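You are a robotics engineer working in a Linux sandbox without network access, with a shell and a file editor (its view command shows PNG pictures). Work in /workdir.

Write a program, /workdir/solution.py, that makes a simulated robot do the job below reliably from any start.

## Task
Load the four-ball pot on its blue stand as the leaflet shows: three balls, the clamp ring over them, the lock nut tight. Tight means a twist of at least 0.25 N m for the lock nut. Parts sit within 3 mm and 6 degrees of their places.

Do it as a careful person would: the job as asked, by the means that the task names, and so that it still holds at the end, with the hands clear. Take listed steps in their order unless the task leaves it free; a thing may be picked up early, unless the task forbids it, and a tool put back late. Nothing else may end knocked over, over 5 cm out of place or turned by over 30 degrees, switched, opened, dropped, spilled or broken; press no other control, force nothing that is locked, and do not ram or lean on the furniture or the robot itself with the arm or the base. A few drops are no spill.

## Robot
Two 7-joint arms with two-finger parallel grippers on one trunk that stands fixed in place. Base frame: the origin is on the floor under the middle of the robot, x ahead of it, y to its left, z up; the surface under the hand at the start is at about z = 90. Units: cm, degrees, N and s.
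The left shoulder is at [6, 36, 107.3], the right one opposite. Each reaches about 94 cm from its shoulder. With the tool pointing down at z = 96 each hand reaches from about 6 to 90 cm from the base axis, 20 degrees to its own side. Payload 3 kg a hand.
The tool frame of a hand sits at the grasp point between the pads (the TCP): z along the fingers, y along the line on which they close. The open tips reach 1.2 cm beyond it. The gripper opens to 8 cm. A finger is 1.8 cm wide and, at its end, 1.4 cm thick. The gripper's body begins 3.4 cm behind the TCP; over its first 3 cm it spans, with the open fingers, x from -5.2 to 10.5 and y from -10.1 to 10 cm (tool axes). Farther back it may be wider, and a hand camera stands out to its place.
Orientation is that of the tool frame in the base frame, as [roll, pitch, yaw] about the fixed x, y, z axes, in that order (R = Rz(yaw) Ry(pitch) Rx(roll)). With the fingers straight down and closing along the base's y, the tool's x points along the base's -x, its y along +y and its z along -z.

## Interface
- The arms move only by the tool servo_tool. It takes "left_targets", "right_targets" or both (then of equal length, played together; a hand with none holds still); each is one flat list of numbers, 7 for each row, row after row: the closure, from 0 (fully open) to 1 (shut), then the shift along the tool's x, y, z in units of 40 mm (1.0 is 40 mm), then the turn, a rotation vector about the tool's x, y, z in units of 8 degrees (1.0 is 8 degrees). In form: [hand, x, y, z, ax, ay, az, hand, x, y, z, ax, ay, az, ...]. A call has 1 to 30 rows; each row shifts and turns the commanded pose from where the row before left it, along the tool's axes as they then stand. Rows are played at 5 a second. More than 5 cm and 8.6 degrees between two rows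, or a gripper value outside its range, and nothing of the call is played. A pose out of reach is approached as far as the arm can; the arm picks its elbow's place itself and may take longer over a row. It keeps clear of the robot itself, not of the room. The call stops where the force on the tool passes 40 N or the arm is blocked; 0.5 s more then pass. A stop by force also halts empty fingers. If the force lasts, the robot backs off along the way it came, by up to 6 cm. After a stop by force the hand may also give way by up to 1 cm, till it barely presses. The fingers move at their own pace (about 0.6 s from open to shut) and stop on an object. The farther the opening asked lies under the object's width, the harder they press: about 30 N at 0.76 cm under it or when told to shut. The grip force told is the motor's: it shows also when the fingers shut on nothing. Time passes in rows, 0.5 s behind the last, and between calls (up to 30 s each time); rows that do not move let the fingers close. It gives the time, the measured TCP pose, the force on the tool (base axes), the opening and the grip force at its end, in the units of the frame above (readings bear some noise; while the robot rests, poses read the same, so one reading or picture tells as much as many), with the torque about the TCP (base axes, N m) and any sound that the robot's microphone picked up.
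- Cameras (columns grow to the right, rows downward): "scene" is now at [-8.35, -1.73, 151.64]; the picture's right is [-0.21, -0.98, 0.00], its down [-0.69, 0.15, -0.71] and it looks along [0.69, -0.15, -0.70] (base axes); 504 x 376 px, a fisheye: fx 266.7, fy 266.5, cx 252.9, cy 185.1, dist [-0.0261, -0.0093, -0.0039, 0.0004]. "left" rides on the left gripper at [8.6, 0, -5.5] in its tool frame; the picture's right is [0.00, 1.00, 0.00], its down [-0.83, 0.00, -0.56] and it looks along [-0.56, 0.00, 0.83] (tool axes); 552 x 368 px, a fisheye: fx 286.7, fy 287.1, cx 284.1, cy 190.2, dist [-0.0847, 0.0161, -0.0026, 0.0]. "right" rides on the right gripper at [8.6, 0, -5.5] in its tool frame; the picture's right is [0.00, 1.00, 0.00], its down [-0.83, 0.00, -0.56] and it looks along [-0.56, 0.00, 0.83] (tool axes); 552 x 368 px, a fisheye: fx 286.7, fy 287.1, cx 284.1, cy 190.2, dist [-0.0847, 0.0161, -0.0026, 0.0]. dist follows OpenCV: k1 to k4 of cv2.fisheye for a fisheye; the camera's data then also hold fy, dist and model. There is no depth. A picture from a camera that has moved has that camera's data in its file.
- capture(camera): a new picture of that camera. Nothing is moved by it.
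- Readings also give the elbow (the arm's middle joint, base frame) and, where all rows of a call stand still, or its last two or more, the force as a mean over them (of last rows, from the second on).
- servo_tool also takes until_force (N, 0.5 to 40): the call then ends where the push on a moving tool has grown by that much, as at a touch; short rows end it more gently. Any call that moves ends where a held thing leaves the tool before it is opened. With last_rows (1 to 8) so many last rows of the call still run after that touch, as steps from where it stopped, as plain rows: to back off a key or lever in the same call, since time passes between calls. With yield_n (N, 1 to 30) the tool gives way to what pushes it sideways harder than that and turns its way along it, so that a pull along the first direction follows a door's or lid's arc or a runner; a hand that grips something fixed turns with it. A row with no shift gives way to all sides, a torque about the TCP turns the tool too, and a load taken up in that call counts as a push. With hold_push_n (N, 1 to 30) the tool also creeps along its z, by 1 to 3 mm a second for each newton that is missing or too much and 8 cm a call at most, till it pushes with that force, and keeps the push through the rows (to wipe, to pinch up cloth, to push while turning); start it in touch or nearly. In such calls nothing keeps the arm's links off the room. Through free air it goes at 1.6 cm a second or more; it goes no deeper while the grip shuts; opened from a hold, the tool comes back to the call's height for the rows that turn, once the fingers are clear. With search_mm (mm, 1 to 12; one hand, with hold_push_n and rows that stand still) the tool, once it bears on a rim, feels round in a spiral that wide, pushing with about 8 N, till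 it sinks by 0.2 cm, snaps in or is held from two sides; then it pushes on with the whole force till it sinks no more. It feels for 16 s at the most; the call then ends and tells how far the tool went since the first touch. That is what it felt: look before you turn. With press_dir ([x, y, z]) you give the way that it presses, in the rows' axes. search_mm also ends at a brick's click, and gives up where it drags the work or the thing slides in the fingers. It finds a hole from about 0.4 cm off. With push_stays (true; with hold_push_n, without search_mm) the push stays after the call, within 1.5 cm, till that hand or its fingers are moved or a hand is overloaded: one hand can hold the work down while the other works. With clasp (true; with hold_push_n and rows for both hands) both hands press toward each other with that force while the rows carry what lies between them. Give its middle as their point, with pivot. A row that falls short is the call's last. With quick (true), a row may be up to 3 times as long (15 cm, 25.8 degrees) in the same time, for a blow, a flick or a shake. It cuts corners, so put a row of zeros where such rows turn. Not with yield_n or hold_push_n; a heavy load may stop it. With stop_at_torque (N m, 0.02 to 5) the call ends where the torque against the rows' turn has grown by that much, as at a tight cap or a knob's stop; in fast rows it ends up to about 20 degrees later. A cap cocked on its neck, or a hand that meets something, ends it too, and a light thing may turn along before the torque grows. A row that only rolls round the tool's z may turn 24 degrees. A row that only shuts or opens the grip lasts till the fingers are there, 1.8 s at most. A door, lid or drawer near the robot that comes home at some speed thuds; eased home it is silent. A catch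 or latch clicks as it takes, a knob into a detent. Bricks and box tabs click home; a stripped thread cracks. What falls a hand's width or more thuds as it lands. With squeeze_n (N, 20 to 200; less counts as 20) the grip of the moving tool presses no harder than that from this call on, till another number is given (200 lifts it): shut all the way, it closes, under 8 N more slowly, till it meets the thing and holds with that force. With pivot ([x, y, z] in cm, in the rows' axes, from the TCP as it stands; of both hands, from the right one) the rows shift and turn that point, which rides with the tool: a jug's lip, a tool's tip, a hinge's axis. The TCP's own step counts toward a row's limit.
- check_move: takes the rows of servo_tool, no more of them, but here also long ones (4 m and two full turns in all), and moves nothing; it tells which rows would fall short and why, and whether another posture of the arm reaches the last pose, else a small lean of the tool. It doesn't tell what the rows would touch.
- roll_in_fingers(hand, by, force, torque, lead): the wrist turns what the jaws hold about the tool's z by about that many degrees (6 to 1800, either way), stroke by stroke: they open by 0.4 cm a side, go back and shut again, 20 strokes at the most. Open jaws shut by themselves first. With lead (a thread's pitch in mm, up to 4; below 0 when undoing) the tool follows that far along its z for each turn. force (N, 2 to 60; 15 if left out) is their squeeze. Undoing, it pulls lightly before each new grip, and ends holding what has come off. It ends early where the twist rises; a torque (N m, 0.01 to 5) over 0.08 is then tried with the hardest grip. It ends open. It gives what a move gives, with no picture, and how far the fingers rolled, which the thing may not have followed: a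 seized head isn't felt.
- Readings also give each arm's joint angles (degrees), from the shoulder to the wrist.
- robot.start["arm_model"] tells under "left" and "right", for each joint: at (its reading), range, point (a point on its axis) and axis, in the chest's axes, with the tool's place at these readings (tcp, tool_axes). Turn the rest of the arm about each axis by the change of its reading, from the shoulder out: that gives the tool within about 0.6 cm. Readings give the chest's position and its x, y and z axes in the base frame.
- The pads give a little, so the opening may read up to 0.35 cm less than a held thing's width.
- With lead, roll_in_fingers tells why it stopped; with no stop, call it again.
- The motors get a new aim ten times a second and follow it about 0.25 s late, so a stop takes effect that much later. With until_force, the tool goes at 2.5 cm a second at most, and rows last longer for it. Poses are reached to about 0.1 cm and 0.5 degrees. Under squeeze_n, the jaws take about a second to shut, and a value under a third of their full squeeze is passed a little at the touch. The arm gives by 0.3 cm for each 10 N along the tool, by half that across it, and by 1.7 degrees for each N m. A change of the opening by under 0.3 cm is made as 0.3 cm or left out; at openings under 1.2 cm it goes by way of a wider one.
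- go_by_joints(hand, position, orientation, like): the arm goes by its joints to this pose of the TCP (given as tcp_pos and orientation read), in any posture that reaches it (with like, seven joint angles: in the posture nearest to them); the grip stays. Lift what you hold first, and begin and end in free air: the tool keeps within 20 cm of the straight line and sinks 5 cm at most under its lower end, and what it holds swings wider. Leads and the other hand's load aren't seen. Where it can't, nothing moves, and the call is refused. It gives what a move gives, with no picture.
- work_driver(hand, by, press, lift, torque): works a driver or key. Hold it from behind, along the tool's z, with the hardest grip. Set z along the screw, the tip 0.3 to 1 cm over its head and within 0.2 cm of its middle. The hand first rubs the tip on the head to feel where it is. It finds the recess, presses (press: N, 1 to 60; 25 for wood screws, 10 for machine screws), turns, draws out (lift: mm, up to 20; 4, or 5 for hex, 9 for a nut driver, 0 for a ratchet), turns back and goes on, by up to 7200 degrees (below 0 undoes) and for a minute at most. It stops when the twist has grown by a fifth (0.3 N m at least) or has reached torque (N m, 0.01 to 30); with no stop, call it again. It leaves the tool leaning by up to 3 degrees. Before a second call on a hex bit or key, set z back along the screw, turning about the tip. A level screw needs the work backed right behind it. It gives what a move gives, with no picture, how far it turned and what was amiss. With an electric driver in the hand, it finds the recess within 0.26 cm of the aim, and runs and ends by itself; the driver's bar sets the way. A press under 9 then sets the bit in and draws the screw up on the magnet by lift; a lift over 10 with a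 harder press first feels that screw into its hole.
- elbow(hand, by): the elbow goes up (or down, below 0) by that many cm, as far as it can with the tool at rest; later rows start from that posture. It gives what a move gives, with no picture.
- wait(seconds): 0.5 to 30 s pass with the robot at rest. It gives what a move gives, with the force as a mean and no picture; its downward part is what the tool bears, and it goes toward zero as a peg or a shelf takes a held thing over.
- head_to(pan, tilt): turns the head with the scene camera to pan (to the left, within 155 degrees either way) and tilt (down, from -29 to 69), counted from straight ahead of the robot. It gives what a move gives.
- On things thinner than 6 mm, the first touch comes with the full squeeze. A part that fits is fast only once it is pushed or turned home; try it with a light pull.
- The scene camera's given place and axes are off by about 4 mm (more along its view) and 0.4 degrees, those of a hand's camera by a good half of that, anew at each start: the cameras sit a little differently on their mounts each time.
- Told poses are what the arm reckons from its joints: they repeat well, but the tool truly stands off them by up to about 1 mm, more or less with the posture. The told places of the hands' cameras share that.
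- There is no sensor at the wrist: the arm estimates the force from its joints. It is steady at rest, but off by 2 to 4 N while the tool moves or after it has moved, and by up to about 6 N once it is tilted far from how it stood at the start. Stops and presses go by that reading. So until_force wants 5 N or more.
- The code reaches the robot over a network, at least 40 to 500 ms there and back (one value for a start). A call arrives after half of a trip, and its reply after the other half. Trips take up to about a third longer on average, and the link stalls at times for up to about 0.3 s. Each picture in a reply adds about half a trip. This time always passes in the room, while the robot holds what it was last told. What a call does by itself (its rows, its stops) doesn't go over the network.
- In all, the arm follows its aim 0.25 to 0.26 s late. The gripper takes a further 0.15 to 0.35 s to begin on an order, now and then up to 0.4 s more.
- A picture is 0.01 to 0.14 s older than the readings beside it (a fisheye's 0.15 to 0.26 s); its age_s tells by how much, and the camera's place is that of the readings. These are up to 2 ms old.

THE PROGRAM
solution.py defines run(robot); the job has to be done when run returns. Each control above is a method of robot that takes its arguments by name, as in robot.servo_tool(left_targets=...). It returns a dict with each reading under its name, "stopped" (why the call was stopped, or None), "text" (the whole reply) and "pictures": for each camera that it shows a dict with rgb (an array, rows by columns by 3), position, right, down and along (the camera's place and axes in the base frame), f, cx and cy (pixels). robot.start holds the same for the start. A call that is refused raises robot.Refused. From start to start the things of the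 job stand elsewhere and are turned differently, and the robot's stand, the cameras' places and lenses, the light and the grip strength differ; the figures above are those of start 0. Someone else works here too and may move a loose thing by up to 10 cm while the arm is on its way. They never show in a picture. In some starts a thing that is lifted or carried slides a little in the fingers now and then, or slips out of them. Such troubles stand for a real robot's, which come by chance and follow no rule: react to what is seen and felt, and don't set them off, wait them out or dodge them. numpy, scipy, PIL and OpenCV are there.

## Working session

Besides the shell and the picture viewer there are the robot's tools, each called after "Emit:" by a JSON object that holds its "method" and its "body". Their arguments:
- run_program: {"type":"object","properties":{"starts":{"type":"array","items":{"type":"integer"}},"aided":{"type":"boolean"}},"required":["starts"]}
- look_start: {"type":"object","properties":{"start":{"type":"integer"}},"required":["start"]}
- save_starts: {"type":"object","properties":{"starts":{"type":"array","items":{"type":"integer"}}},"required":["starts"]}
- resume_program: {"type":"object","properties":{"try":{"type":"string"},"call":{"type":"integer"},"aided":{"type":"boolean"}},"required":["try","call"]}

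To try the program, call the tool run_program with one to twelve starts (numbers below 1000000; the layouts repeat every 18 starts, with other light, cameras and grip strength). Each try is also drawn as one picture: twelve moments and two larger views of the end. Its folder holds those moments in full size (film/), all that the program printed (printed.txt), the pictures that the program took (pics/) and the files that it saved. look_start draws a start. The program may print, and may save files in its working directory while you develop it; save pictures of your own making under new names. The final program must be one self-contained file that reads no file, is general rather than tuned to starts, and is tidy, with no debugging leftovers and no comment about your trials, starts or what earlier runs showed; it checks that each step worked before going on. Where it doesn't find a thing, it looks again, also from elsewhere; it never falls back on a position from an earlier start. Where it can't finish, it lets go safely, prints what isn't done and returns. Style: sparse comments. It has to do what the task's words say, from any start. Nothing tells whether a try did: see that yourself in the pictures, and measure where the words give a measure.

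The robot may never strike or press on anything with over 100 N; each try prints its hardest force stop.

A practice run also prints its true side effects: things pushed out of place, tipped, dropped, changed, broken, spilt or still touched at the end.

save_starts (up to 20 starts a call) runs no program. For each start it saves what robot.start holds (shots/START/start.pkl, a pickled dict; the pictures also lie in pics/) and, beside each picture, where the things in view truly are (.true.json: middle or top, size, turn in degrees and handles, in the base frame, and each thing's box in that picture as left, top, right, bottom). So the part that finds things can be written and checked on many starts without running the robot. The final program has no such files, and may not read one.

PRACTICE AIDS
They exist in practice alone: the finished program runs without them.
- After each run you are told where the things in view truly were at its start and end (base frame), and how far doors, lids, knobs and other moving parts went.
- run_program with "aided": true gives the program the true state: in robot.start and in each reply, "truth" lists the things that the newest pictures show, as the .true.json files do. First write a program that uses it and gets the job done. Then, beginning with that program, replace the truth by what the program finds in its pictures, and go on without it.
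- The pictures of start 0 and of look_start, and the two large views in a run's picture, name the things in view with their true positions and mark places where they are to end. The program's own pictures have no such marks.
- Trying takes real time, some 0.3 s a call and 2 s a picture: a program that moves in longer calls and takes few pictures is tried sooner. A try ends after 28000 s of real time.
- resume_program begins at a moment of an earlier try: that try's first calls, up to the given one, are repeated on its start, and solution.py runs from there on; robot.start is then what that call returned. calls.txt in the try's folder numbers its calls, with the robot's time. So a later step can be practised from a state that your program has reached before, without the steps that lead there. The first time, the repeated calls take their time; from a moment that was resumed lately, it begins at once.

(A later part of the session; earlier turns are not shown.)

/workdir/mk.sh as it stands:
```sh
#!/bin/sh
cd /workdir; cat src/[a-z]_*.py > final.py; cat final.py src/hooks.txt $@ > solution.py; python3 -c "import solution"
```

```bash
cd /workdir && cat src/d_arm.py src/e_plan.py
```

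```text
# ---------------------------------------------------------------- arms

class Pose:
    """A tool pose. At yaw 0 the camera is on the robot's side; `lean` tips the tool about level axes."""

    def __init__(self, p, yaw, lean=(0.0, 0.0)):
        self.p, self.yaw, self.lean = np.array(p, float), float(yaw), np.array(lean, float)
        self.R = rot([*self.lean, 0.0]) @ spin(self.yaw) @ FLIP

    def moved(self, shift):
        return Pose(self.p + shift, self.yaw, self.lean)

    def at_height(self, z):
        return Pose(at(self.p, z), self.yaw, self.lean)

    def toward(self, other, part):
        return Pose(self.p + (other.p - self.p) * part, self.yaw + (other.yaw - self.yaw) * part,
                    self.lean + (other.lean - self.lean) * part)


def lean_toward(direction, angle):
    """The lean that points the fingers `angle` degrees toward a level direction."""
    return heading(direction - 90.0) * angle


def pose_of(p, R, near_yaw):
    axis = np.cross(-UP, R[:, 2])
    lean = unit(axis) * np.degrees(np.arctan2(np.linalg.norm(axis), -R[2, 2]))
    yaw = bearing(-(rot(-lean) @ R)[:, 0])
    return Pose(p, near_yaw + wrap(yaw - near_yaw), lean[:2])


def angle_between(a, b):
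    return abs(a.yaw - b.yaw) + np.linalg.norm(a.lean - b.lean)


def between(start, goal, step, turn=7.0):
    count = int(np.ceil(max(np.linalg.norm(goal.p - start.p) / step, angle_between(start, goal) / turn, 1)))
    return [start.toward(goal, i / count) for i in range(1, count + 1)]


def tip_points(opening):
    pad = box((-0.9, 0.0, TIP), (0.9, 1.4, TIP), (5, 5, 1)) + [0.0, opening / 2, 0.0]
    pad = np.concatenate([pad, pad[::2] - [0.0, 0.0, 0.9]])
    return np.concatenate([pad, pad * [1, -1, 1]])


def body_points(opening):
    """The outline of the hand behind its pads: fingers, palm, the box on its back, camera and wrist."""
    fingers = np.concatenate([box((-1.1, 0.3, -0.6), (1.1, 1.6, -0.6), (3, 3, 1)),
                              box((-1.1, 1.2, -2.0), (1.1, 2.7, -2.0), (3, 3, 1))]) + [0.0, opening / 2, 0.0]
    camera = [box((x, -2.2, z), (x, 2.2, z), (1, 4, 1)) for x, z in ((7.4, -6.3), (8.6, -5.5), (9.8, -4.8), (11.3, -7.0))]
    return np.concatenate([fingers, fingers * [1, -1, 1], *camera,
                           box((-2.3, -10.2, -3.4), (2.3, 10.2, -3.4), (4, 15, 1)),
                           box((-5.4, -2.0, -4.5), (-3.4, 2.0, -4.5), (2, 4, 1)),
                           box((-3.4, -10.6, -9.0), (3.4, 10.6, -9.0), (2, 7, 1)),
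                           box((-5.0, -9.5, -13.0), (5.0, 9.5, -21.0), (2, 3, 2))])


class Grip:
    """How a thing lies in the hand. A ball has no tilt that matters."""

    def __init__(self, thing, pose, width=None):
        self.thing, self.width = thing, width
        self.lift = BALL * UP * isinstance(thing, Ball)
        self.offset = (thing.p + self.lift - pose.p) @ pose.R
        self.turn = pose.R.T @ thing.R

    def follow(self, pose):
        """Puts the thing where it is while the tool has this pose."""
        self.thing.state[:3] = pose.p + pose.R @ self.offset - self.lift
        if not self.lift.any():
            held = pose_of(pose.p, pose.R @ self.turn @ FLIP, self.thing.yaw)
            self.thing.state[3:] = held.yaw, *held.lean
        return self.thing

    def pose_for(self, foot, yaw, most=180.0):
        """The tool's pose at this yaw that stands the thing on a spot, as upright as a lean of `most` allows."""
        if self.lift.any():
            return Pose(foot + self.lift - spin(yaw) @ FLIP @ self.offset, yaw)
        upright = pose_of(foot, self.turn.T, 0.0)
        lean = (spin(yaw - upright.yaw) @ at(upright.lean, 0.0))[:2]
        pose = Pose(foot, yaw, unit(lean) * min(np.linalg.norm(lean), most))
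        return pose.moved(-at(pose.R @ self.offset, (self.points() @ pose.R[2]).min()))

    def yaws_for(self, thing_yaw):
        return wrap(pose_of((0, 0, 0), self.turn.T, 0.0).yaw + thing_yaw) + np.array([-360.0, 0.0, 360.0])

    def points(self):
        if self.lift.any():
            return self.offset + [[0.0, 0.0, BALL]]
        return self.offset + self.thing.outer_points() @ self.turn.T


class Arm:
    def __init__(self, robot, name):
        self.robot, self.name = robot, name
        self.side = 1 if name == 'left' else -1
        self.shoulder = np.array(robot.start['chest position']) + robot.start['arm_model'][name]['point'][0]
        self.home = Pose([38.0, 44.0 * self.side, 118.0], 0.0)
        self.mount = np.zeros(6)
        self.closure, self.grip = 0.0, None
        self.read(robot.start)

    def read(self, reply):
        p = np.array(reply[self.name + '_tcp_pos'])
        R = Rotation.from_euler('xyz', reply[self.name + '_orientation'], degrees=True).as_matrix()
        self.pose = pose_of(p, R, bearing(p - self.shoulder) + self.side * reply[self.name + '_joint angles'][6])
        self.opening = reply[self.name + '_opening']
        if self.grip:
            self.grip.follow(self.pose)
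        return reply

    def capture(self):
        picture = self.robot.capture(camera=self.name)['pictures'][self.name]
        return View(picture, self.mount, (self.pose.p, self.pose.R), self.opening)

    def strain(self, pose):
        """How near a pose lies to the limits of the arm's reach and wrist; over 1 is beyond them."""
        flange = pose.p - 21.0 * pose.R[:, 2] - self.shoulder
        outward = unit(flange - pose.R[:, 2] * (flange @ pose.R[:, 2]))
        length = np.linalg.norm(flange - 8.8 * outward)
        twist = self.side * (pose.yaw - bearing(flange))
        return max((length - 62.0) / 8.3, (38.0 - length) / 8.0, (abs(twist + 42.0) - 90.0) / 57.0)

    def play(self, rows, **options):
        flat = [float(v) for row in rows for v in row]
        return self.robot.servo_tool(**{self.name + '_targets': flat}, **options)

    def follow(self, path, **options):
        """Passes through poses, one a row; returns why the robot stopped short, if it did."""
        for first in range(0, len(path), 30):
            part = [self.pose] + path[first:first + 30]
            if np.linalg.norm(part[1].p - part[0].p) > 4.9 or angle_between(*part[:2]) > 8.5:
                return 'the arm fell short'
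            rows = [[self.closure, *(a.R.T @ (b.p - a.p) / 4.0),
                     *(Rotation.from_matrix(a.R.T @ b.R).as_rotvec(degrees=True) / 8.0)] for a, b in zip(part, part[1:])]
            stopped = self.read(self.play(rows, **options))['stopped']
            if stopped:
                return stopped
        return None

    def move(self, goal, step=3.0, **options):
        return self.follow(between(self.pose, goal, step), **options)

    def open_to(self, width, **options):
        self.closure = float(np.clip(1 - width / 8.0, 0, 1))
        self.read(self.play([[self.closure, 0, 0, 0, 0, 0, 0]] * 2, **options))
# ---------------------------------------------------------------- planning

def clearance(points, obstacles, floor=0.0):
    """The least gap of each group of points (last axis but one) from the obstacles."""
    gaps = [np.full(points.shape[:-2], 9.0)] + [thing.gap(points, floor).min(-1) for thing in obstacles]
    return np.min(gaps, 0)


def spread(poses, points):
    return np.array([pose.p + points @ pose.R.T for pose in poses])


def strain_cost(arm, pose):
    strain = max(arm.strain(pose), arm.strain(pose.moved(HOVER * UP)))
    return np.inf if strain > 0.95 else 6.0 * max(strain - 0.3, 0.0) ** 2


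def room_cost(poses, openings, obstacles, floor):
    """What it costs that the hand has little room at each pose; infinite where it has none."""
    tips = spread(poses, np.concatenate([tip_points(w) for w in openings]))
    low, tips = tips[..., 2].min(1) < floor + 0.1, clearance(tips, obstacles, floor)
    body = spread(poses, body_points(max(openings)))
    body = np.minimum(clearance(body, obstacles), body[..., 2].min(1) - TABLE)
    cost = 14.0 * np.maximum(0.55 - tips, 0) ** 1.5 + 2.0 * np.maximum(1.3 - body, 0) ** 2
    return np.where(low | (tips < 0.02) | (body < 0.4), np.inf, cost)


def grasp_styles(thing):
    """(cost, opening, the thing's offset across the pads, the TCP's reach past the point to be held)."""
    if isinstance(thing, Ball):
        return [(a + b + c, opening, offset, depth - TIP) for (opening, a), (offset, b), (depth, c) in product(
            ((3.0, 0.0), (2.3, 0.7), (1.9, 1.6)), ((0.0, 0.0), (-0.4, 1.0), (0.4, 1.0)),
            ((0.5, 0.0), (0.35, 0.8), (0.2, 2.0), (0.0, 4.0)))]
    return [(a + b, thing.width + spare, 0.0, -up) for (spare, a), (up, b) in product(
        ((2.2, 0.0), (1.4, 0.5), (0.8, 1.5)), ((0.0, 0.0), (0.35, 0.8), (0.8, 3.0)))]


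def approaches(thing, first_yaw):
    """Tool poses that bring the jaws square to a thing, at the point by which it is held."""
    if isinstance(thing, Ball):
        point, step = thing.middle, 15.0
    else:
        point, step = thing.to_base((thing.hold if thing.tilt < 135 else thing.height - thing.hold) * UP), 7.5
    pitches = (0, 8, -8, 16, -16, 24, -24, 32) if thing.tilt < TOPPLED else range(-48, 49, 8)
    for yaw, pitch in product(wrap(first_yaw) + np.arange(-420, 421, step), pitches):
        pose = Pose(point, yaw, lean_toward(yaw, pitch))
        if 0 < thing.tilt < TOPPLED:
            pose = pose_of(point, rot([*thing.state[4:], 0.0]) @ pose.R, yaw)
        if thing.tilt < TOPPLED or abs(pose.R[:, 1] @ thing.R[:, 2]) < 0.1:
            yield pose


def grasps(arm, thing, obstacles, liked_yaw=None):
    """Yields (cost, pose, opening) for the ways in which an arm can take a thing, the best first."""
    outward, axis = bearing(thing.p - arm.shoulder), thing.R[:, 2]
    obstacles = [o for o in obstacles if not isinstance(o, Thing) or o.beside(thing.p) < 18]
    options = []
    for pose in approaches(thing, thing.yaw if isinstance(thing, Pot) else liked_yaw or 0.0):
        slant = np.degrees(np.arccos(np.clip(-pose.R[:, 2] @ axis, -1, 1)))
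        cost = strain_cost(arm, pose.moved(0.5 * UP)) + slant * (0.08 if isinstance(thing, Ball) else 0.4)
        cost += abs(pose.yaw - outward) / 200 if liked_yaw is None else min(abs(pose.yaw - liked_yaw) / 30, 1.0)
        if isinstance(thing, Pot):
            askew = abs(abs(wrap(thing.yaw - pose.yaw)) - 90)
            cost += np.inf if askew > 23 else askew / 15
        if np.isfinite(cost):
            eye = pose.p + pose.R @ CAMERA + HOVER * UP
            cost += 3.0 * (clearance(np.linspace(pose.p, eye, 40)[1:20], obstacles) < 0.15)
            options += [(cost + extra, pose, *style) for extra, *style in grasp_styles(thing)]
    options.sort(key=lambda option: option[0])
    ready = []
    for first in range(0, len(options), 200):
        batch = options[first:first + 200]
        while ready and ready[0][0] <= batch[0][0]:
            yield ready.pop(0)
        for opening in {option[2] for option in batch}:
            costs, poses = zip(*((cost, pose.moved(pose.R @ [-offset, 0.0, reach]))
                                 for cost, pose, width, offset, reach in batch if width == opening))
            costs = costs + room_cost(poses, (opening, thing.width), obstacles, thing.lowest())
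            free = (thing.gap(spread(poses, tip_points(opening))).min(1) > 0.2) & np.isfinite(costs)
            ready += [(costs[i], poses[i], opening) for i in np.flatnonzero(free)]
        ready.sort(key=lambda option: option[0])
    yield from ready


def placing(arm, grip, foot, thing_yaw, obstacles, liked_yaw):
    """(cost, pose) of the best way to stand a held thing on a spot and let go of it."""
    yaws = liked_yaw + np.arange(-240, 241, 15) if thing_yaw is None else grip.yaws_for(thing_yaw)
    leans = (180,) if grip.lift.any() or grip.turn[2, 2] < -0.9 else (48, 40, 32, 24)
    poses = [grip.pose_for(foot, yaw, most) for most in leans for yaw in yaws]
    outward = bearing(foot - arm.shoulder)
    costs = np.array([strain_cost(arm, pose) + abs(pose.yaw - liked_yaw) / 200 + abs(pose.yaw - outward) / 300
                      for pose in poses])
    costs += room_cost(poses, (grip.thing.width + RELEASE,), obstacles, TABLE)
    lean = np.array([np.linalg.norm(pose.lean) for pose in poses])
    best = np.argmin(costs - 0.3 * lean)
    return costs[best], poses[best]


def route(start, goal, points, obstacles, floor, margin, step):
    """Poses from start to goal that keep the points clear of everything, and no higher than needed."""
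    way = [start] + between(start, goal.at_height(start.p[2]), step)
    cloud = spread([pose.at_height(0.0) for pose in way], points)
    heights = np.maximum(floor - cloud[..., 2].min(1), min(start.p[2], goal.p[2]))
    for _ in range(100):
        low = clearance(cloud + heights[:, None, None] * UP, obstacles) < margin
        if not low.any():
            break
        heights[low] += 0.3
    heights = ndimage.maximum_filter1d(heights, 3)
    heights[[0, -1]] = np.maximum(heights[[0, -1]], (start.p[2], goal.p[2]))
    index = np.arange(len(way))
    heights = np.max(heights[:, None] - 0.6 * step * abs(index[:, None] - index), 0)
    way = [pose.at_height(z) for pose, z in zip(way, heights)]
    path = between(start, way[0], step) + way[1:] + between(way[-1], goal, step)
    return [b for a, b in zip([start] + path, path) if np.linalg.norm(a.p - b.p) + angle_between(a, b) > 1e-6] or [goal]
```

```bash
cd /workdir && cat src/f_job.py; cat src/hooks.txt; cat ed.py lg.sh
```

```text
# ---------------------------------------------------------------- the job

class Job:
    def __init__(self, robot):
        self.robot = robot
        self.arms = [Arm(robot, 'left'), Arm(robot, 'right')]
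        self.things, self.last_seen, self.fitted, self.doubted = {}, {}, set(), set()
        self.balls, self.not_balls, self.loaded = [], [], []
        self.views, self.clutter, self.tight = [], None, False

    def obstacles(self, but=None):
        return [o for o in (*self.things.values(), *self.balls, self.clutter) if o is not None and o is not but]

    # -- moving

    def travel(self, arm, goal):
        for other in self.arms:
            if other is not arm and apart(other.pose.p, other.home.p) > 1:
                self.go(other, other.home)
        self.go(arm, goal)

    def go(self, arm, goal):
        """Moves above the height of all loose parts, since they may have been shifted."""
        points = np.concatenate([tip_points(arm.opening), body_points(arm.opening)])
        if arm.grip:
            load = arm.grip.thing
            floor = TABLE + (2.8 if isinstance(load, Pot) or Pot in self.fitted else 4.3)
            points = np.concatenate([points, arm.grip.points()])
            path = route(arm.pose, goal, points, self.obstacles(load), floor, 0.8, 1.2)
        else:
            path = route(arm.pose, goal, points, self.obstacles(), TABLE + 4.3, 1.0, 3.0)
        self.check(arm, arm.follow(path))
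        if np.linalg.norm(arm.pose.p - goal.p) > 0.6:
            raise Mishap(f'the {arm.name} hand fell short of its goal')

    def check(self, arm, stopped=None):
        if arm.grip and abs(arm.opening - arm.grip.width) > 0.3:
            thing = arm.grip.thing
            arm.open_to(0.0)
            if arm.opening > 0.5:
                arm.grip.width = arm.opening
                raise Mishap(f'the {thing.name} has turned in the fingers')
            arm.grip = None
            raise Mishap(f'the {thing.name} has slipped out of the fingers')
        if stopped:
            raise Mishap(f'the {arm.name} arm stopped: {stopped}')

    def descend(self, arm, pose, step=0.3):
        """Lowers the hand to a pose or till it touches; returns the height that is left."""
        arm.move(pose, step, until_force=6.0)
        self.check(arm)
        return arm.pose.p[2] - pose.p[2]

    def nearest_arm(self, point):
        return min(self.arms, key=lambda arm: apart(point, arm.shoulder))

    def within_reach(self, arm, pose):
        back = -at(unit((pose.p - arm.shoulder)[:2]), 0.0)
        for _ in range(30):
            if arm.strain(pose) < 0.9 and clearance(spread([pose], body_points(8.0)), self.obstacles())[0] > 1.5:
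                break
            pose = pose.moved(0.5 * back)
        return pose

    # -- looking

    def look_from(self, arm, pose):
        self.travel(arm, pose)
        return arm.capture()

    def look_over(self, arm, point):
        """Three pictures between which only the wrist rolls."""
        arm.open_to(8.0)
        outward = bearing(point - arm.shoulder) - 20 * arm.side
        poses = [Pose(point, outward + turn * arm.side) for turn in (65, 0, -65)]
        place = max((self.within_reach(arm, pose).p for pose in poses), key=lambda p: apart(p, point))
        return [self.look_from(arm, Pose(place, pose.yaw)) for pose in poses]

    def survey(self, thorough):
        stops = [(42, 28, 110, 0), (62, 28, 110, 0), (62, 6, 110, 0), (42, 6, 110, 0)]
        if thorough:
            stops += [(48, 12, 103, -80), (66, 12, 103, -80), (72, 20, 103, 0), (66, 42, 105, 40), (44, 44, 105, 40)]
        views = []
        for arm in self.arms:
            arm.open_to(8.0)
            views += [self.look_from(arm, self.within_reach(arm, Pose((x, y * arm.side, z), yaw * arm.side)))
                      for x, y, z, yaw in stops]
        if Stand not in self.things:
            views += self.calibrate(views)
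        self.views = views
        loose = [kind for kind in (Nut, Rest, Ring, Pot) if kind not in self.fitted]
        self.last_seen.update({kind: self.things.pop(kind) for kind in loose if kind in self.things})
        for kind in loose:
            self.find(kind, views)
        self.survey_balls()

    def survey_balls(self):
        """Keeps as many as are still needed: the likeliest, and of those the nearer to the stand."""
        stand = self.things[Stand]
        found = find_balls(self.views, BENCH, list(self.things.values()), 14)
        found.sort(key=lambda ball: -ball.likeness / max(apart(ball.p, stand.p) / 30, 1.0) ** 3)
        self.balls = [ball for ball in found if all(apart(ball.p, p) > 1.0 for p in self.not_balls)][:3 - len(self.loaded)]
        self.clutter = Clutter(self.views, BENCH, [*self.things.values(), *self.balls])
        if len(self.not_balls) > 3:
            self.not_balls = []

    def seek(self, kind):
        """Looks closely at the likeliest places of a part that may have fallen, and finds how it lies."""
        known = [place[kind] for place in (self.things, self.last_seen) if kind in place]
        fixed = [thing for other, thing in self.things.items() if other is Leaflet]
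        guesses = spots(kind, self.views, BENCH, fixed, range(5))
        guesses.sort(key=lambda guess: 0.01 * apart(guess.p, (known or [self.things[Stand]])[-1].p) - guess.likeness)
        best, visited = kind((0, 0, 0)), []
        for guess in known[:kind in self.things] + guesses[:3] + known:
            if best.support > 0.45 or any(apart(guess.middle, place) < 2.5 for place in visited):
                continue
            visited.append(guess.middle)
            place = at(guess.middle, TABLE + 12.0)
            views = self.look_over(self.nearest_arm(place), place)
            half = 15.0 if kind is Pot else 6.0
            for near in spots(kind, views, Patch(place - half, place + half, 0.25), (), np.arange(0, 5.1, 0.6))[:1]:
                lie = find_lie(near, views)
                self.lie_note(guess, near, lie, views)
                best = max(best, lie, key=lambda thing: thing.support)
        if best.support < 0.33:
            raise Mishap(f"the {kind.name} isn't found")
        if best.tilt < 5 and abs(best.p[2] - TABLE) < 0.5:
            best.state[[2, 4, 5]] = TABLE, 0.0, 0.0
        self.things[kind] = best
        self.clutter = Clutter(self.views, BENCH, [*self.things.values(), *self.balls])
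        return best

    def lie_note(self, guess, near, lie, views):
        pass

    def find(self, kind, views, patch=BENCH):
        found = candidates(kind, views, patch, list(self.things.values()))
        if found and found[0].support > 0.33:
            self.things[kind] = found[0]

    def calibrate(self, views):
        """Finds the stand and the leaflet, and calibrates both hand cameras on the stand."""
        mounts = [arm.mount for arm in self.arms]
        for stand in candidates(Stand, views, BENCH):
            fit(stand, closest(views, stand.p, 6), (8, 4, 3, 2), mounts=mounts)
            if stand.support > 0.45:
                break
            for mount in mounts:
                mount[:] = 0.0
        else:
            raise Mishap("the stand isn't found")
        self.find(Leaflet, views, Patch((stand.p[0] - 5, -60), (110, 60), 0.25))
        close = [view for arm in self.arms[::-1] for view in self.look_over(arm, at(stand.p, TABLE + 10.5))]
        self.things[Stand] = fit(stand, close + closest(views, stand.p, 6), (10, 6, 3, 2, 2), mounts=mounts)
        return close

    def confirm(self, thing, views):
        """Measures a loose thing from close by."""
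        if isinstance(thing, Ball):
            near = find_balls(views, Patch(thing.p - 3.5, thing.p + 3.5, 0.08), list(self.things.values()), 3)
            near = [ball for ball in near if ball.likeness > 0.5 and apart(ball.p, thing.p) < 1.5]
            if not near:
                self.not_balls.append(thing.p.copy())
                raise Mishap('no ball lies where one was seen')
            thing.state[:] = min(near, key=lambda ball: apart(ball.p, thing.p)).state
        elif measure(thing, views).support < 0.36:
            raise Mishap(f'the {thing.name} is no longer where it was seen')
        return thing

    def inspect(self, arm, kind=None, height=0.0):
        """Looks at the stand, and checks that the part last fitted stands level at its height over the seat."""
        stand = self.things[Stand]
        views = self.look_over(arm, at(stand.p, TABLE + 12.0))
        seat = fit(Stand(stand.p, stand.yaw), views)
        if kind:
            foot = seat.p + (PLATE + height) * UP
            seen = fit(measure(kind(foot, seat.yaw), views, 0.4), views, (3, 2, 2), MOVES)
            self.pot_note(seen, views, foot)
            self.things[kind] = seen
            if seen.support < 0.36 or apart(seen.p, foot) > 0.3 or abs(seen.p[2] - foot[2]) > 0.35 or seen.tilt > 5:
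                self.fitted.discard(kind)
                raise Mishap(f"the {kind.name} doesn't sit in its place")
            self.things[kind] = fit(kind(at(seen.p, foot[2]), seen.yaw), views)
        return seat, views

    def pot_note(self, pot, views, foot):
        pass

    # -- handling

    def plan(self, thing, arms, foot=None, yaw=None, liked_yaw=None, extra=()):
        """(cost, arm, pose, opening) of the best grasp, with which the thing can also be put on `foot`."""
        obstacles, plans = self.obstacles(thing) + list(extra), [(np.inf, None, None, None)]
        for arm in arms:
            best = np.inf
            for cost, pose, opening in islice(grasps(arm, thing, obstacles, liked_yaw), 150):
                if cost > best - 0.5:
                    break
                if foot is not None:
                    cost += placing(arm, Grip(thing, pose), foot + thing.approach * UP, yaw, obstacles, pose.yaw)[0]
                best = min(best, cost)
                plans.append((cost, arm, pose, opening))
        return min(plans, key=lambda plan: plan[0])

    def arm_for(self, thing, foot, yaw=None):
        """The arm that is to take a thing to its place. If neither can well do it, the thing is moved first."""
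        cost, arm, _, _ = self.plan(thing, self.arms, foot, yaw)
        if cost > 4.0 and cost > self.plan(thing, self.arms)[0] + 3.5:
            self.set_aside(thing)
            cost, arm, _, _ = self.plan(thing, self.arms, foot, yaw)
        if arm is None:
            raise Mishap(f"the {thing.name} can't be taken where it lies")
        return arm

    def take(self, thing, arms, foot=None, yaw=None):
        ball = isinstance(thing, Ball)
        _, arm, pose, opening = self.plan(thing, arms, foot, yaw)
        for _ in range(4):
            if arm is None:
                raise Mishap(f"the {thing.name} can't be taken where it lies")
            arm.open_to(8.0)
            views = [self.look_from(arm, self.within_reach(arm, pose.moved(2 * HOVER * UP))),
                     self.look_from(arm, pose.moved(HOVER * UP))]
            self.confirm(thing, views)
            _, arm, pose, opening = self.plan(thing, [arm], foot, yaw, pose.yaw)
            if arm and angle_between(pose, arm.pose) < 35 and apart(pose.p, arm.pose.p) < 1.5:
                break
        else:
            raise Mishap(f'no grasp for the {thing.name} holds good')
        arm.open_to(opening)
        self.check(arm, arm.move(pose.moved(HOVER * UP)) or arm.move(pose.moved(2.4 * UP), 1.0))
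        if not ball and apart(thing.p.copy(), self.confirm(thing, [arm.capture()]).p) > 0.5:
            raise Mishap(f'the {thing.name} has just moved')
        if self.descend(arm, pose) > (0.45 if ball else 0.3):
            raise Mishap(f'a finger met something on the way to the {thing.name}')
        arm.open_to(0.0, squeeze_n=20 if ball else 200)
        if abs(arm.opening - thing.width + 0.1) > 0.3:
            arm.open_to(opening)
            raise Mishap(f"the fingers haven't closed on the {thing.name}")
        if not ball:
            measure(thing, [arm.capture()], 0.8)
        jaws = arm.pose.R[:, 1]
        thing.state[:3] -= jaws * ((thing.middle - arm.pose.p) @ jaws)
        arm.grip = Grip(thing, arm.pose, arm.opening)
        return arm

    def let_go(self, arm):
        arm.grip = None
        arm.open_to(arm.opening + RELEASE)
        self.check(arm, arm.move(arm.pose.moved(4.0 * UP), 1.0))

    def carry(self, arm, foot, yaw, above):
        """Brings the held thing over a spot; returns the pose that stands it there."""
        thing = arm.grip.thing
        cost, pose = placing(arm, arm.grip, foot, yaw, self.obstacles(thing), arm.pose.yaw)
        if not np.isfinite(cost):
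            raise Mishap(f"the {thing.name} can't be put down as it is held")
        self.travel(arm, pose.moved(above * UP))
        return pose

    def set_aside(self, thing):
        self.put_down(self.take(thing, self.arms))

    def put_down(self, arm):
        """Stands the held thing on a free spot that both arms reach."""
        thing, stand = arm.grip.thing, self.things[Stand]
        obstacles = self.obstacles(thing)
        spots = box((max(stand.p[0] - 22, 44), -24, TABLE), (66, 24, TABLE), (10, 25, 1))
        costs = [0.04 * apart(spot, thing.p) + 0.7 * max(8.0 - free, 0.0) +
                 sum(min(strain_cost(a, Pose(spot + 2 * UP, 0.0)), 9.0) for a in self.arms)
                 for spot, free in zip(spots, clearance(spots[:, None], obstacles))]
        for spot in spots[np.argsort(costs)]:
            cost, pose = placing(arm, arm.grip, spot, None, obstacles, arm.pose.yaw)
            if cost < 4.0 and clearance(spread([pose], arm.grip.points()), obstacles)[0] > 2.0:
                break
        else:
            raise Mishap(f'there is no free spot for the {thing.name}')
        self.descend(arm, self.carry(arm, spot, None, 3.0).moved(-0.6 * UP))
        self.let_go(arm)
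        thing.state[2] += TABLE - thing.lowest()

    def insert(self, arm, foot, yaw, lowest=TABLE):
        """Lowers the held part into its place, and lets go of it once it is down. The TCP stays over `lowest`.

        A part that has slid in the fingers is down early, by no more than its `slack`.
        """
        thing = arm.grip.thing
        over = self.carry(arm, foot + thing.approach * UP, yaw, 0.0)
        down = max(over.p[2] - thing.approach, lowest)
        for hop in HOPS:
            pose = over.moved(spin(over.yaw) @ at(hop, 0.0))
            self.check(arm, arm.move(pose))
            left = self.descend(arm, pose.at_height(down - 0.4), 0.15) - 0.4
            if left < -0.3:
                raise Mishap(f'nothing bears the {thing.name} in its place')
            if left < thing.slack:
                self.let_go(arm)
                self.fitted.add(type(thing))
                return
            self.check(arm, arm.move(pose, 1.0))
        raise Mishap(f"the {thing.name} doesn't go into its place")

    # -- the steps

    def part(self, kind):
        """A part that stands on the bench. One that lies otherwise is first stood there, a quarter turn at a time."""
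        for _ in range(4):
            thing = self.seek(kind) if kind in self.doubted or kind not in self.things else self.things[kind]
            if thing.tilt < 5 and abs(thing.p[2] - TABLE) < 0.5:
                self.doubted.discard(kind)
                return thing
            self.set_aside(thing)
        raise Mishap(f"the {kind.name} doesn't stand up")

    def clear_stand(self):
        """Moves those balls that the pot would cover or shut in."""
        stand = self.things[Stand]
        seated = Pot(stand.p + PLATE * UP, stand.yaw)
        for ball in sorted(self.balls, key=lambda ball: self.plan(ball, self.arms)[0]):
            later = np.inf if seated.beside(ball.p) < 1.2 else self.plan(ball, self.arms, extra=[seated])[0]
            if later > 4.0 and later > self.plan(ball, self.arms)[0] + 1.5:
                self.set_aside(ball)

    def seat_pot(self):
        pot, stand = self.part(Pot), self.things[Stand]
        self.clear_stand()
        arm = self.arm_for(pot, stand.p + PLATE * UP, stand.yaw)
        seat, _ = self.inspect(arm)
        foot = seat.p + PLATE * UP
        self.insert(self.take(pot, [arm], foot, seat.yaw), foot, seat.yaw)
        self.inspect(arm, Pot)

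    def count_balls(self, arm):
        _, views = self.inspect(arm, Pot)
        self.loaded = [p for p, v in balls_in(self.things[Pot], views)[:len(self.loaded) + 1] if v > 0.03]

    def load_ball(self):
        pot, before = self.things[Pot], len(self.loaded)
        cost, ball = min(((self.plan(ball, self.arms)[0], ball) for ball in self.balls),
                         key=lambda option: option[0], default=(np.inf, None))
        if not np.isfinite(cost):
            self.not_balls += [ball.p for ball in self.balls]
            raise Mishap('no ball is found that can be taken')
        gap = -np.sum([p - pot.p[:2] for p in self.loaded] or [[1.0, 0.0]], 0)
        foot = at(pot.p[:2] + 0.6 * unit(gap), pot.p[2] + RIM + 0.1)
        arm = self.take(ball, [self.arm_for(ball, foot)], foot)
        pose = self.carry(arm, foot, None, 1.2)
        self.descend(arm, pose.at_height(pot.p[2] + RIM + TIP + 0.2))
        self.let_go(arm)
        self.balls.remove(ball)
        self.count_balls(arm)
        if len(self.loaded) <= before:
            raise Mishap("the ball isn't seen in the pot")

    def fit_ring(self):
        ring = self.part(Ring)
        arm = self.arm_for(ring, self.things[Pot].p + RING_HOME * UP)
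        self.count_balls(arm)
        if len(self.loaded) < 3:
            raise Mishap('a ball is missing from the pot')
        pot = self.things[Pot]
        foot = pot.p + RING_HOME * UP
        self.insert(self.take(ring, [arm], foot), foot, None, pot.p[2] + RIM + TIP)

    def set_nut(self):
        nut = self.part(Nut)
        arm = self.arm_for(nut, self.things[Pot].p + RIM * UP)
        _, views = self.inspect(arm, Ring, RING_HOME)
        foot = measure(self.things[Pot], views, 0.4).p + RIM * UP
        self.insert(self.take(nut, [arm], foot), foot, None)

    def tighten(self):
        pot = self.things[Pot]
        arm = self.nearest_arm(pot.p)
        self.inspect(arm, Nut, RIM)
        nut = self.things[Nut]
        pose = Pose(nut.p + 1.7 * UP, bearing(nut.p - arm.shoulder) - 42 * arm.side)
        self.travel(arm, pose.moved(3.0 * UP))
        self.descend(arm, pose)
        for _ in range(3):
            reply = arm.read(self.robot.roll_in_fingers(hand=arm.name, by=720, force=15, torque=TWIST, lead=2.0))
            if reply['stopped']:
                break
        arm.open_to(8.0)
        arm.move(arm.pose.moved(4.0 * UP), 1.0)
        self.inspect(arm, Nut, NUT_HOME)
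        self.tight = True

    def steps_left(self):
        steps = ((self.seat_pot, 'seating the pot', Pot in self.fitted),
                 (self.load_ball, 'loading the balls', len(self.loaded) == 3),
                 (self.fit_ring, 'fitting the clamp ring', Ring in self.fitted),
                 (self.set_nut, 'setting the lock nut on', Nut in self.fitted),
                 (self.tighten, 'tightening the lock nut', self.tight))
        return [(step, name) for step, name, done in steps if not done]

    def free_hands(self):
        for arm in self.arms:
            if arm.grip:
                self.put_down(arm)
            elif arm.pose.p[2] < TABLE + 8:
                arm.move(arm.pose.moved(4.0 * UP), 1.0)

    def work(self):
        mishaps, fresh = 0, False
        while self.steps_left() and mishaps < 6:
            try:
                if not fresh:
                    self.free_hands()
                    self.survey(thorough=mishaps > 1)
                    fresh = True
                self.steps_left()[0][0]()
                mishaps = 0
            except (Mishap, self.robot.Refused) as mishap:
                print(f'While {self.steps_left()[0][1]}: {mishap}.')
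                mishaps, fresh, self.doubted = mishaps + 1, False, {Pot, Ring, Nut}
        self.free_hands()
        for arm in self.arms:
            self.go(arm, arm.home)
        print('Not done: ' + ', '.join(name for _, name in self.steps_left()) if self.steps_left() else 'Done.')


def run(robot):
    Job(robot).work()


# ======== dev hooks
import pickle, time, traceback
_Q=[]; _L=[]; _D=[]; _T={}; _S={'t':0,'n':0}
def log(*a): _L.append('[%d %.0fs] '%(_S['n'],_S['t'])+' '.join(str(np.round(x,2).tolist()) if isinstance(x,(np.ndarray,float,np.floating)) else str(x) for x in a))
_print=print
def print(*a): log('PRINT',*a); _print(*a)
class _R:
    def __init__(s,r): s.r=r; s.start=r.start; s.Refused=r.Refused
    def __getattr__(s,n):
        f=getattr(s.r,n)
        def g(**k):
            o=f(**k); _S['n']+=1; _S['t']=o.get('time_s',_S['t'])
            if n=='capture': _S['pic']=o['pictures'][k['camera']]; _S['truth']=o.get('truth')
            kk={a:b for a,b in k.items() if 'targets' not in a}
            if o.get('stopped') or n not in('servo_tool','capture') or 'search_mm' in k:
                h='left' if 'left_targets' in k or k.get('hand')=='left' else 'right'
                log('  call',n,kk,'stopped:',(o.get('stopped') or '')[:90],np.array(o[h+'_tcp_pos']),'F',o[h+'_wrist_force'],'M',o[h+'_moment'],'op',o[h+'_opening'],{a:b for a,b in o.items() if not a.startswith(('left','right','chest','head')) and a not in('text','pictures','truth','stopped','time_s') and not a.startswith('stopped')})
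            if n=='servo_tool':
                h='left' if 'left_targets' in k else 'right'; q=np.array(o[h+'_joint angles']); m=s.start['arm_model'][h]['range']; m=np.array(m); near=np.minimum(q-m[:,0],m[:,1]-q)
                _Q.append((_S['n'],h,q,o[h+'_elbow'],o[h+'_tcp_pos']))
                a=_S['job'].arms[h=='right']; pp=np.array(o[h+'_tcp_pos']); ny=bearing(pp-a.shoulder)+a.side*q[6]; _S['dy']=max(_S.get('dy',0),abs(pose_of(pp,Rotation.from_euler('xyz',o[h+'_orientation'],degrees=True).as_matrix(),ny).yaw-ny))
                if near.min()<4: log('  near limit',h,q,o[h+'_elbow'])
            if o.get('sound') or 'sound' in o.get('text',''): log('  sound',[l for l in o['text'].split('\n') if 'sound' in l])
            return o
        return g
_cap=Arm.capture
def _capture(a):
    v=_cap(a); v.rec=dict(n=_S['n'],arm=a.name,pic=_S['pic'],tool=(a.pose.p,a.pose.R),opening=a.opening,truth=_S['truth'],mount=a.mount); return v
Arm.capture=_capture
def keep(tag,views,**k): _D.append(dict(tag=tag,views=[v.rec for v in views],**k))
def tr(views,name,p):
    N={'pot':'ball pot','ball':'test ball'}.get(name,name); ts=[t for v in views[-1:] for t in (v.rec['truth'] or []) if t['name']==N]
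    if not ts: return ''
    def c(t): return np.array(t['centre'])-(at(4.85*heading(t['yaw']),0) if name=='pot' else 0)
    t=min(ts,key=lambda t:apart(c(t),p)); return 'TRUE %s yaw %s tilt %s z %s'%(c(t).round(2).tolist(),t['yaw'],t['tilt'],t['foot_top_z'])
def hook(cls,name,after=None,before=None):
    f=getattr(cls,name)
    def g(s,*a,**k):
        if before: before(s,*a,**k)
        o=f(s,*a,**k)
        if after: after(s,o,*a,**k)
        return o
    setattr(cls,name,g)
def _state(j): return ['%s(%.1f,%.1f,%.1f t%.0f s%.2f l%.2f)'%(t.name.split()[-1],*t.p,t.tilt,t.support,getattr(t,'likeness',0)) for t in [*j.things.values(),*j.balls]]
hook(Job,'survey',lambda j,o,**k:log('survey',k,_state(j)[2:]))
hook(Job,'__init__',lambda j,o,r:_S.update(job=j))
_conf=Job.confirm
def _confirm(j,t,views):
    b=t.state.copy()
    try: return _conf(j,t,views)
    finally: log('confirm',t.name,b[:4],'->',t.state[:4],'sup',float(t.support),tr(views,t.name,t.p)); keep('confirm',views,kind=type(t).__name__,state=t.state.copy(),things=[(type(x).__name__,x.state.copy()) for x in j.things.values()])
Job.confirm=_confirm
hook(Job,'take',lambda j,a,t,*x:log('took',t.name,a.name,a.pose.p,'yaw',a.pose.yaw,'lean',a.pose.lean,'op',a.opening,'offset',a.grip.offset))
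hook(Job,'descend',lambda j,o,a,p,*x:log('descend',p.p,'left',float(o),'xy err',(a.pose.p-p.p)[:2]))
hook(Job,'let_go',before=lambda j,a:log('let go',a.grip.thing.name,a.grip.thing.state,'yaw',a.pose.yaw))
def terr(views,t):
    N={'pot':'ball pot','ball':'test ball'}.get(t.name,t.name); ts=[x for v in views[-1:] for x in (v.rec['truth'] or []) if x['name']==N]
    if not ts: return ''
    c=t.to_base([4.85,0,1.8]) if t.name=='pot' else t.middle
    x=min(ts,key=lambda x:apart(x['centre'],c)); return 'TRUE-own %s yaw %s tilt %s'%((np.array(x['centre'])-c).round(2).tolist(),x['yaw'],x['tilt'])
def _gn(j,a,s,V):
    t=a.grip.thing; log('grip',t.name,'d(tool)',(s.p-t.p)@a.pose.R,'dang',(s.state-t.state)[3:],'sup',s.support,terr(V,t)); keep('grip',V,kind=type(t).__name__,state=t.state.copy())
def _pn(j,t,views,foot): log('seen',t.name,'d',t.p-foot,t.state[3:],'sup',t.support,terr(views,t)); keep('inspect',views,kind=type(t).__name__,state=t.state.copy(),foot=foot)
Job.pot_note=_pn
def _ln(j,g,n,t,views): log('lie',t.name,'guess',g.middle.round(1),'near',n.middle.round(1),'->',t.middle,'yaw %.0f tilt %.0f sup %.2f'%(t.yaw,t.tilt,t.support),terr(views,t)); keep('lie',views,kind=type(t).__name__,state=t.state.copy(),guess=g.state.copy())
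Job.lie_note=_ln
_bi=balls_in
def balls_in(pot,views):
    o=_bi(pot,views); log('balls in',[(np.round(p-pot.p[:2],2).tolist(),round(float(v),3)) for p,v in o]); keep('balls',views,state=pot.state.copy()); return o
_run=run
def run(robot):
    t0=time.process_time()
    try: _run(_R(robot))
    except Exception: log(traceback.format_exc()); _print(traceback.format_exc()[-600:])
    log('end cpu',time.process_time()-t0,'yaw guess off',_S.get('dy',0))
    open('log.txt','w').write('\n'.join(_L)+'\n'); pickle.dump(_D,open('rec.pkl','wb')); pickle.dump(_Q,open('joints.pkl','wb'))
def sub(p,a,b):
    p='/workdir/src/'+p; s=open(p).read(); assert s.count(a)==1,(p,s.count(a),a); open(p,'w').write(s.replace(a,b))
def cut(p,a,b,new):
    p='/workdir/src/'+p; s=open(p).read(); i=s.index(a); j=s.index(b,i) if b else len(s); open(p,'w').write(s[:i]+new+s[j:])
#!/bin/sh
sed -e 's/stopped in row \([0-9]*\) ([a-z]* hand): /r\1 /' -e 's/the force on the tool changed by as much as was asked; the c\?/touch/' -e "s/call servo_tool //" -e 's/ {}$//' -e 's/, /,/g' runs/$1/log.txt | cut -c1-${2:-210}
```

```bash
cd /workdir && ./mk.sh && ls runs | tail -5
```

```text
020_start8
021_start0
022_start0
023_start19
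023_start21
```

Emit:
{"method": "run_program", "body": {"starts": [3], "aided": true}}

```text
start 3: the program ran to its end; ended at 540 s after 258 calls; force stops 0; side effects: none; picture: runs/024_start3/film.png
truly, at the start (base frame, cm): ball pot middle [74.5, -36.5, 91.8], turned -33.0 degrees; test ball middle [50.5, 5.4, 90.6], turned 103.0 degrees; test ball middle [68.0, 15.1, 90.6], turned 110.0 degrees; test ball middle [72.0, -11.5, 90.6], turned -48.0 degrees; clamp ring middle [57.4, 26.7, 91.0], turned 32.0 degrees; lock nut middle [70.9, -23.9, 91.0], turned -68.0 degrees; ball rest middle [59.0, 13.0, 91.0], turned -90.0 degrees; filter funnel middle [66.8, -49.5, 93.7], turned -90.0 degrees; yellow membrane cassette middle [57.6, -51.5, 90.5], turned -90.0 degrees; filter funnel middle [66.4, -57.0, 93.7], turned -90.0 degrees; blue membrane cassette middle [57.0, -58.0, 90.5], turned -90.0 degrees
truly, at the end (base frame, cm): ball pot middle [65.0, -10.8, 93.0], turned -89.0 degrees; clamp ring middle [65.0, -6.0, 94.7], turned 29.0 degrees; lock nut middle [65.0, -5.9, 95.2], turned -81.0 degrees; computer mouse middle [43.0, 62.8, 91.9], turned -95.0 degrees; yellow membrane cassette middle [57.6, -51.5, 90.5], turned -90.0 degrees; blue membrane cassette middle [57.0, -58.0, 90.5], turned -90.0 degrees; filter funnel middle [66.8, -49.5, 93.7], turned -90.0 degrees; red membrane cassette middle [58.2, -64.5, 90.5], turned -90.0 degrees; filter funnel middle [66.4, -57.0, 93.7], turned -90.0 degrees; filter funnel middle [66.0, -64.5, 93.7], turned -90.0 degrees
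While seating the pot: the pot is no longer where it was seen.
Done.
```

```bash
cd /workdir && ./lg.sh 024_start3 230
```

```text
[35 54s] survey {'thorough': False} ['nut(70.9,-23.9,90.0 t0 s0.74 l0.85)','rest(59.0,12.9,90.0 t0 s0.66 l0.47)','ring(57.5,26.7,90.0 t0 s0.73 l0.88)','pot(70.4,-33.8,90.0 t0 s0.65 l0.61)','ball(71.8,-11.5,90.0 t0 s0.00 l1.10)','b
[48 82s] confirm pot [70.41,-33.84,90.0,-33.44] -> [70.35,-33.88,90.0,-32.95] sup 0.34 TRUE [64.93,-32.72,91.8] yaw -35.0 tilt 0 z [90.0,93.6]
[48 82s] PRINT While seating the pot: the pot is no longer where it was seen.
[68 109s] survey {'thorough': False} ['nut(71.0,-23.9,90.0 t0 s0.63 l0.90)','rest(59.0,12.9,90.0 t0 s0.72 l0.46)','ring(57.5,26.6,90.0 t0 s0.75 l0.87)','pot(61.8,-32.0,90.0 t0 s0.61 l0.69)','ball(71.8,-11.8,90.0 t0 s0.00 l1.08)','
[75 128s] lie pot guess [61.8,-32.0,91.8] near [61.8,-32.3,91.8] -> [61.82,-32.13,91.66] yaw -37 tilt 1 sup 0.59 TRUE-own [0.08,0.12,0.02] yaw -36.0 tilt 0
[87 151s] confirm pot [61.85,-32.16,90.0,-36.5] -> [61.79,-32.11,90.0,-36.13] sup 0.55 TRUE [61.88,-32.05,91.8] yaw -36.0 tilt 0 z [90.0,93.6]
[91 155s] confirm pot [61.79,-32.11,90.0,-36.13] -> [61.77,-32.12,90.0,-35.74] sup 0.67 TRUE [61.88,-32.05,91.8] yaw -36.0 tilt 0 z [90.0,93.6]
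[92 158s] descend [61.79,-32.11,93.5] left -0.06 xy err [0.04,0.04]
[94 159s] took pot right [61.83,-32.05,93.44] yaw 53.7 lean [-0.08,0.06] op 4.49 offset [0.09,0.0,3.44]
[97 172s]   {'until_force': 6.0} stopped: r21 touch[64.99,-6.04,94.65] F [2.2,-0.8,-7.1] M [0.37,0.14,0.1] op 4.49
[97 172s] descend [65.02,-6.02,94.24] left 0.41 xy err [-0.03,-0.02]
[97 172s] let go pot [64.9,-6.04,91.21,-90.33,-0.0,0.0] yaw -0.8
[106 183s] seen pot d [0.03,0.08,0.02] [-90.25,0.77,-1.49] sup 0.56 TRUE-own [0.07,-0.05,0.05] yaw -91.0 tilt 0
[112 197s] confirm ball [50.5,5.25,90.0,0.0] -> [50.52,5.43,90.0,0.0] sup 0.0 TRUE [50.5,5.4,90.6] yaw 103.0 tilt 0 z [90.0,91.3]
[116 204s] descend [50.52,5.43,91.48] left -0.05 xy err [-0.03,0.07]
[117 206s] took ball left [50.48,5.5,91.43] yaw -30.1 lean [0.09,-0.05] op 1.13 offset [-0.07,-0.0,0.79]
[119 212s] descend [64.28,-5.98,96.2] left 0.0 xy err [-0.06,-0.06]
[119 212s] let go ball [64.28,-6.07,94.77,0.0,0.0,0.0] yaw -30.1
[128 225s] seen pot d [-0.03,0.01,0.02] [-90.58,0.52,1.2] sup 0.63 TRUE-own [0.0,0.03,0.02] yaw -91.0 tilt 0
[128 225s] balls in [([-0.75,-0.05],0.087),([0.51,0.23],0.013),([-1.1,-1.1],-0.0)]
[133 233s] confirm ball [68.25,15.0,90.0,0.0] -> [68.11,15.1,90.0,0.0] sup 0.0 TRUE [68.0,15.1,90.6] yaw 110.0 tilt 0 z [90.0,91.3]
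[137 242s] descend [68.11,15.1,91.48] left 0.05 xy err [-0.01,-0.11]
[138 244s] took ball left [68.1,15.0,91.53] yaw -30.0 lean [-0.19,-0.12] op 1.13 offset [0.04,0.0,0.89]
[140 251s] descend [65.72,-6.09,96.2] left 0.0 xy err [0.06,-0.02]
[140 251s] let go ball [65.74,-6.09,94.67,0.0,0.0,0.0] yaw -30.0
[149 263s] seen pot d [-0.01,0.02,0.01] [-90.32,0.48,0.6] sup 0.71 TRUE-own [-0.03,-0.01,0.03] yaw -91.0 tilt 0
[149 263s] balls in [([-0.68,-0.05],0.128),([0.65,-0.05],0.114),([-0.05,0.86],0.014)]
[155 277s] confirm ball [71.75,-11.75,90.0,0.0] -> [71.85,-11.49,90.0,0.0] sup 0.0 TRUE [72.0,-11.5,90.6] yaw -48.0 tilt 0 z [90.0,91.3]
[159 283s] descend [71.85,-11.49,91.48] left 0.08 xy err [0.01,0.03]
[160 286s] took ball right [71.86,-11.47,91.55] yaw -0.2 lean [-0.0,-0.2] op 1.1 offset [0.01,-0.0,0.91]
[162 290s] descend [65.26,-5.48,96.2] left -0.1 xy err [0.02,-0.02]
[162 290s] let go ball [65.27,-5.5,94.55,0.0,0.0,0.0] yaw -0.2
[171 302s] seen pot d [-0.01,0.08,0.04] [-90.13,0.68,-0.34] sup 0.6 TRUE-own [0.07,-0.04,0.02] yaw -91.0 tilt 0
[171 302s] balls in [([-0.47,-0.4],0.122),([0.09,0.72],0.122),([0.65,-0.47],0.112)]
[179 316s] lie clamp ring guess [57.5,26.6,91.0] near [57.5,26.6,91.6] -> [57.45,26.68,91.1] yaw 4 tilt 1 sup 0.69 TRUE-own [-0.05,0.02,-0.1] yaw 32.0 tilt 0
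[186 329s] seen pot d [0.03,0.02,0.02] [-90.42,0.37,-0.19] sup 0.69 TRUE-own [-0.04,0.04,0.01] yaw -91.0 tilt 0
[186 329s] balls in [([0.65,-0.61],0.121),([0.02,0.58],0.118),([-0.61,-0.47],0.104)]
[191 337s] confirm clamp ring [57.44,26.67,90.0,3.94] -> [57.45,26.75,90.0,3.94] sup 0.67 TRUE [57.4,26.7,91.0] yaw 32.0 tilt 0 z [90.0,92.1]
[195 341s] confirm clamp ring [57.45,26.75,90.0,3.94] -> [57.42,26.74,90.0,3.94] sup 0.75 TRUE [57.4,26.7,91.0] yaw 32.0 tilt 0 z [90.0,92.1]
[196 344s] descend [57.45,26.75,92.0] left -0.03 xy err [0.01,0.11]
[198 346s] took clamp ring left [57.46,26.87,91.99] yaw -7.3 lean [-0.28,0.14] op 3.55 offset [-0.01,0.01,1.99]
[202 358s]   {'until_force': 6.0} stopped: r14 touch [65.04,-6.02,96.04] F [1.0,-1.7,1.2] M [0.12,0.18,0.02] op 3.5
[202 358s] descend [65.02,-6.09,95.6] left 0.44 xy err [0.02,0.07]
[202 358s] let go clamp ring [65.04,-6.02,94.05,3.94,0.03,0.2] yaw -7.3
[212 376s] lie lock nut guess [71.0,-23.9,91.0] near [71.0,-23.9,91.0] -> [70.91,-23.85,90.95] yaw 3 tilt 3 sup 0.63 TRUE-own [-0.01,-0.05,0.05] yaw -68.0 tilt 0
[219 389s] seen clamp ring d [0.05,0.06,0.02] [-100.12,2.67,-0.64] sup 0.46 TRUE-own [-0.03,-0.03,-0.07] yaw 28.0 tilt 0
[224 397s] confirm lock nut [70.86,-23.83,90.0,3.4] -> [70.83,-23.91,90.0,3.4] sup 0.68 TRUE [70.9,-23.9,91.0] yaw -68.0 tilt 0 z [90.0,92.1]
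[228 400s] confirm lock nut [70.83,-23.91,90.0,3.4] -> [70.87,-23.88,90.0,3.4] sup 0.79 TRUE [70.9,-23.9,91.0] yaw -68.0 tilt 0 z [90.0,92.1]
[229 403s] descend [70.83,-23.91,91.6] left 0.03 xy err [0.07,0.01]
[231 405s] took lock nut right [70.89,-23.88,91.65] yaw 0.4 lean [0.1,0.0] op 5.57 offset [0.02,-0.0,1.65]
[234 414s]   {'until_force': 6.0} stopped: r15 touch[64.92,-6.01,96.44] F [0.7,0.2,-3.3] M [0.09,0.14,0.05] op 5.57
[234 414s] descend [64.96,-6.07,96.05] left 0.39 xy err [-0.04,0.06]
[234 414s] let go lock nut [64.9,-6.01,94.79,3.3,-0.1,0.1] yaw 0.3
[243 426s] seen lock nut d [-0.01,0.07,-0.01] [-97.34,-0.11,0.47] sup 0.58 TRUE-own [0.05,0.01,0.06] yaw -68.0 tilt 0
[245 431s] descend [64.94,-6.01,96.5] left -0.02 xy err [-0.08,0.03]
[246 484s]   call roll_in_fingers {'hand': 'right','by': 720,'force': 15,'torque': 0.45,'lead': 2.0} stopped:  [64.96,-5.88,96.24] F [2.3,-0.7,-0.5] M [0.32,0.12,-0.06] op 7.08 {'fingers rolled': 720.0,'strokes': 6}
[247 522s]   call roll_in_fingers {'hand': 'right','by': 720,'force': 15,'torque': 0.45,'lead': 2.0} stopped: the twist at the wrist rose to the torque asked for [64.94,-6.07,96.43] F [1.2,-0.4,-2.6] M [0.27,-0.09,-0.28] op 7.06 {
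[256 534s] seen lock nut d [-0.06,0.15,-0.07] [-89.94,0.32,1.31] sup 0.52 TRUE-own [0.06,0.02,0.02] yaw -81.0 tilt 0
[258 540s] PRINT Done.
[258 540s] end cpu 41.56 yaw guess off 36.08
```

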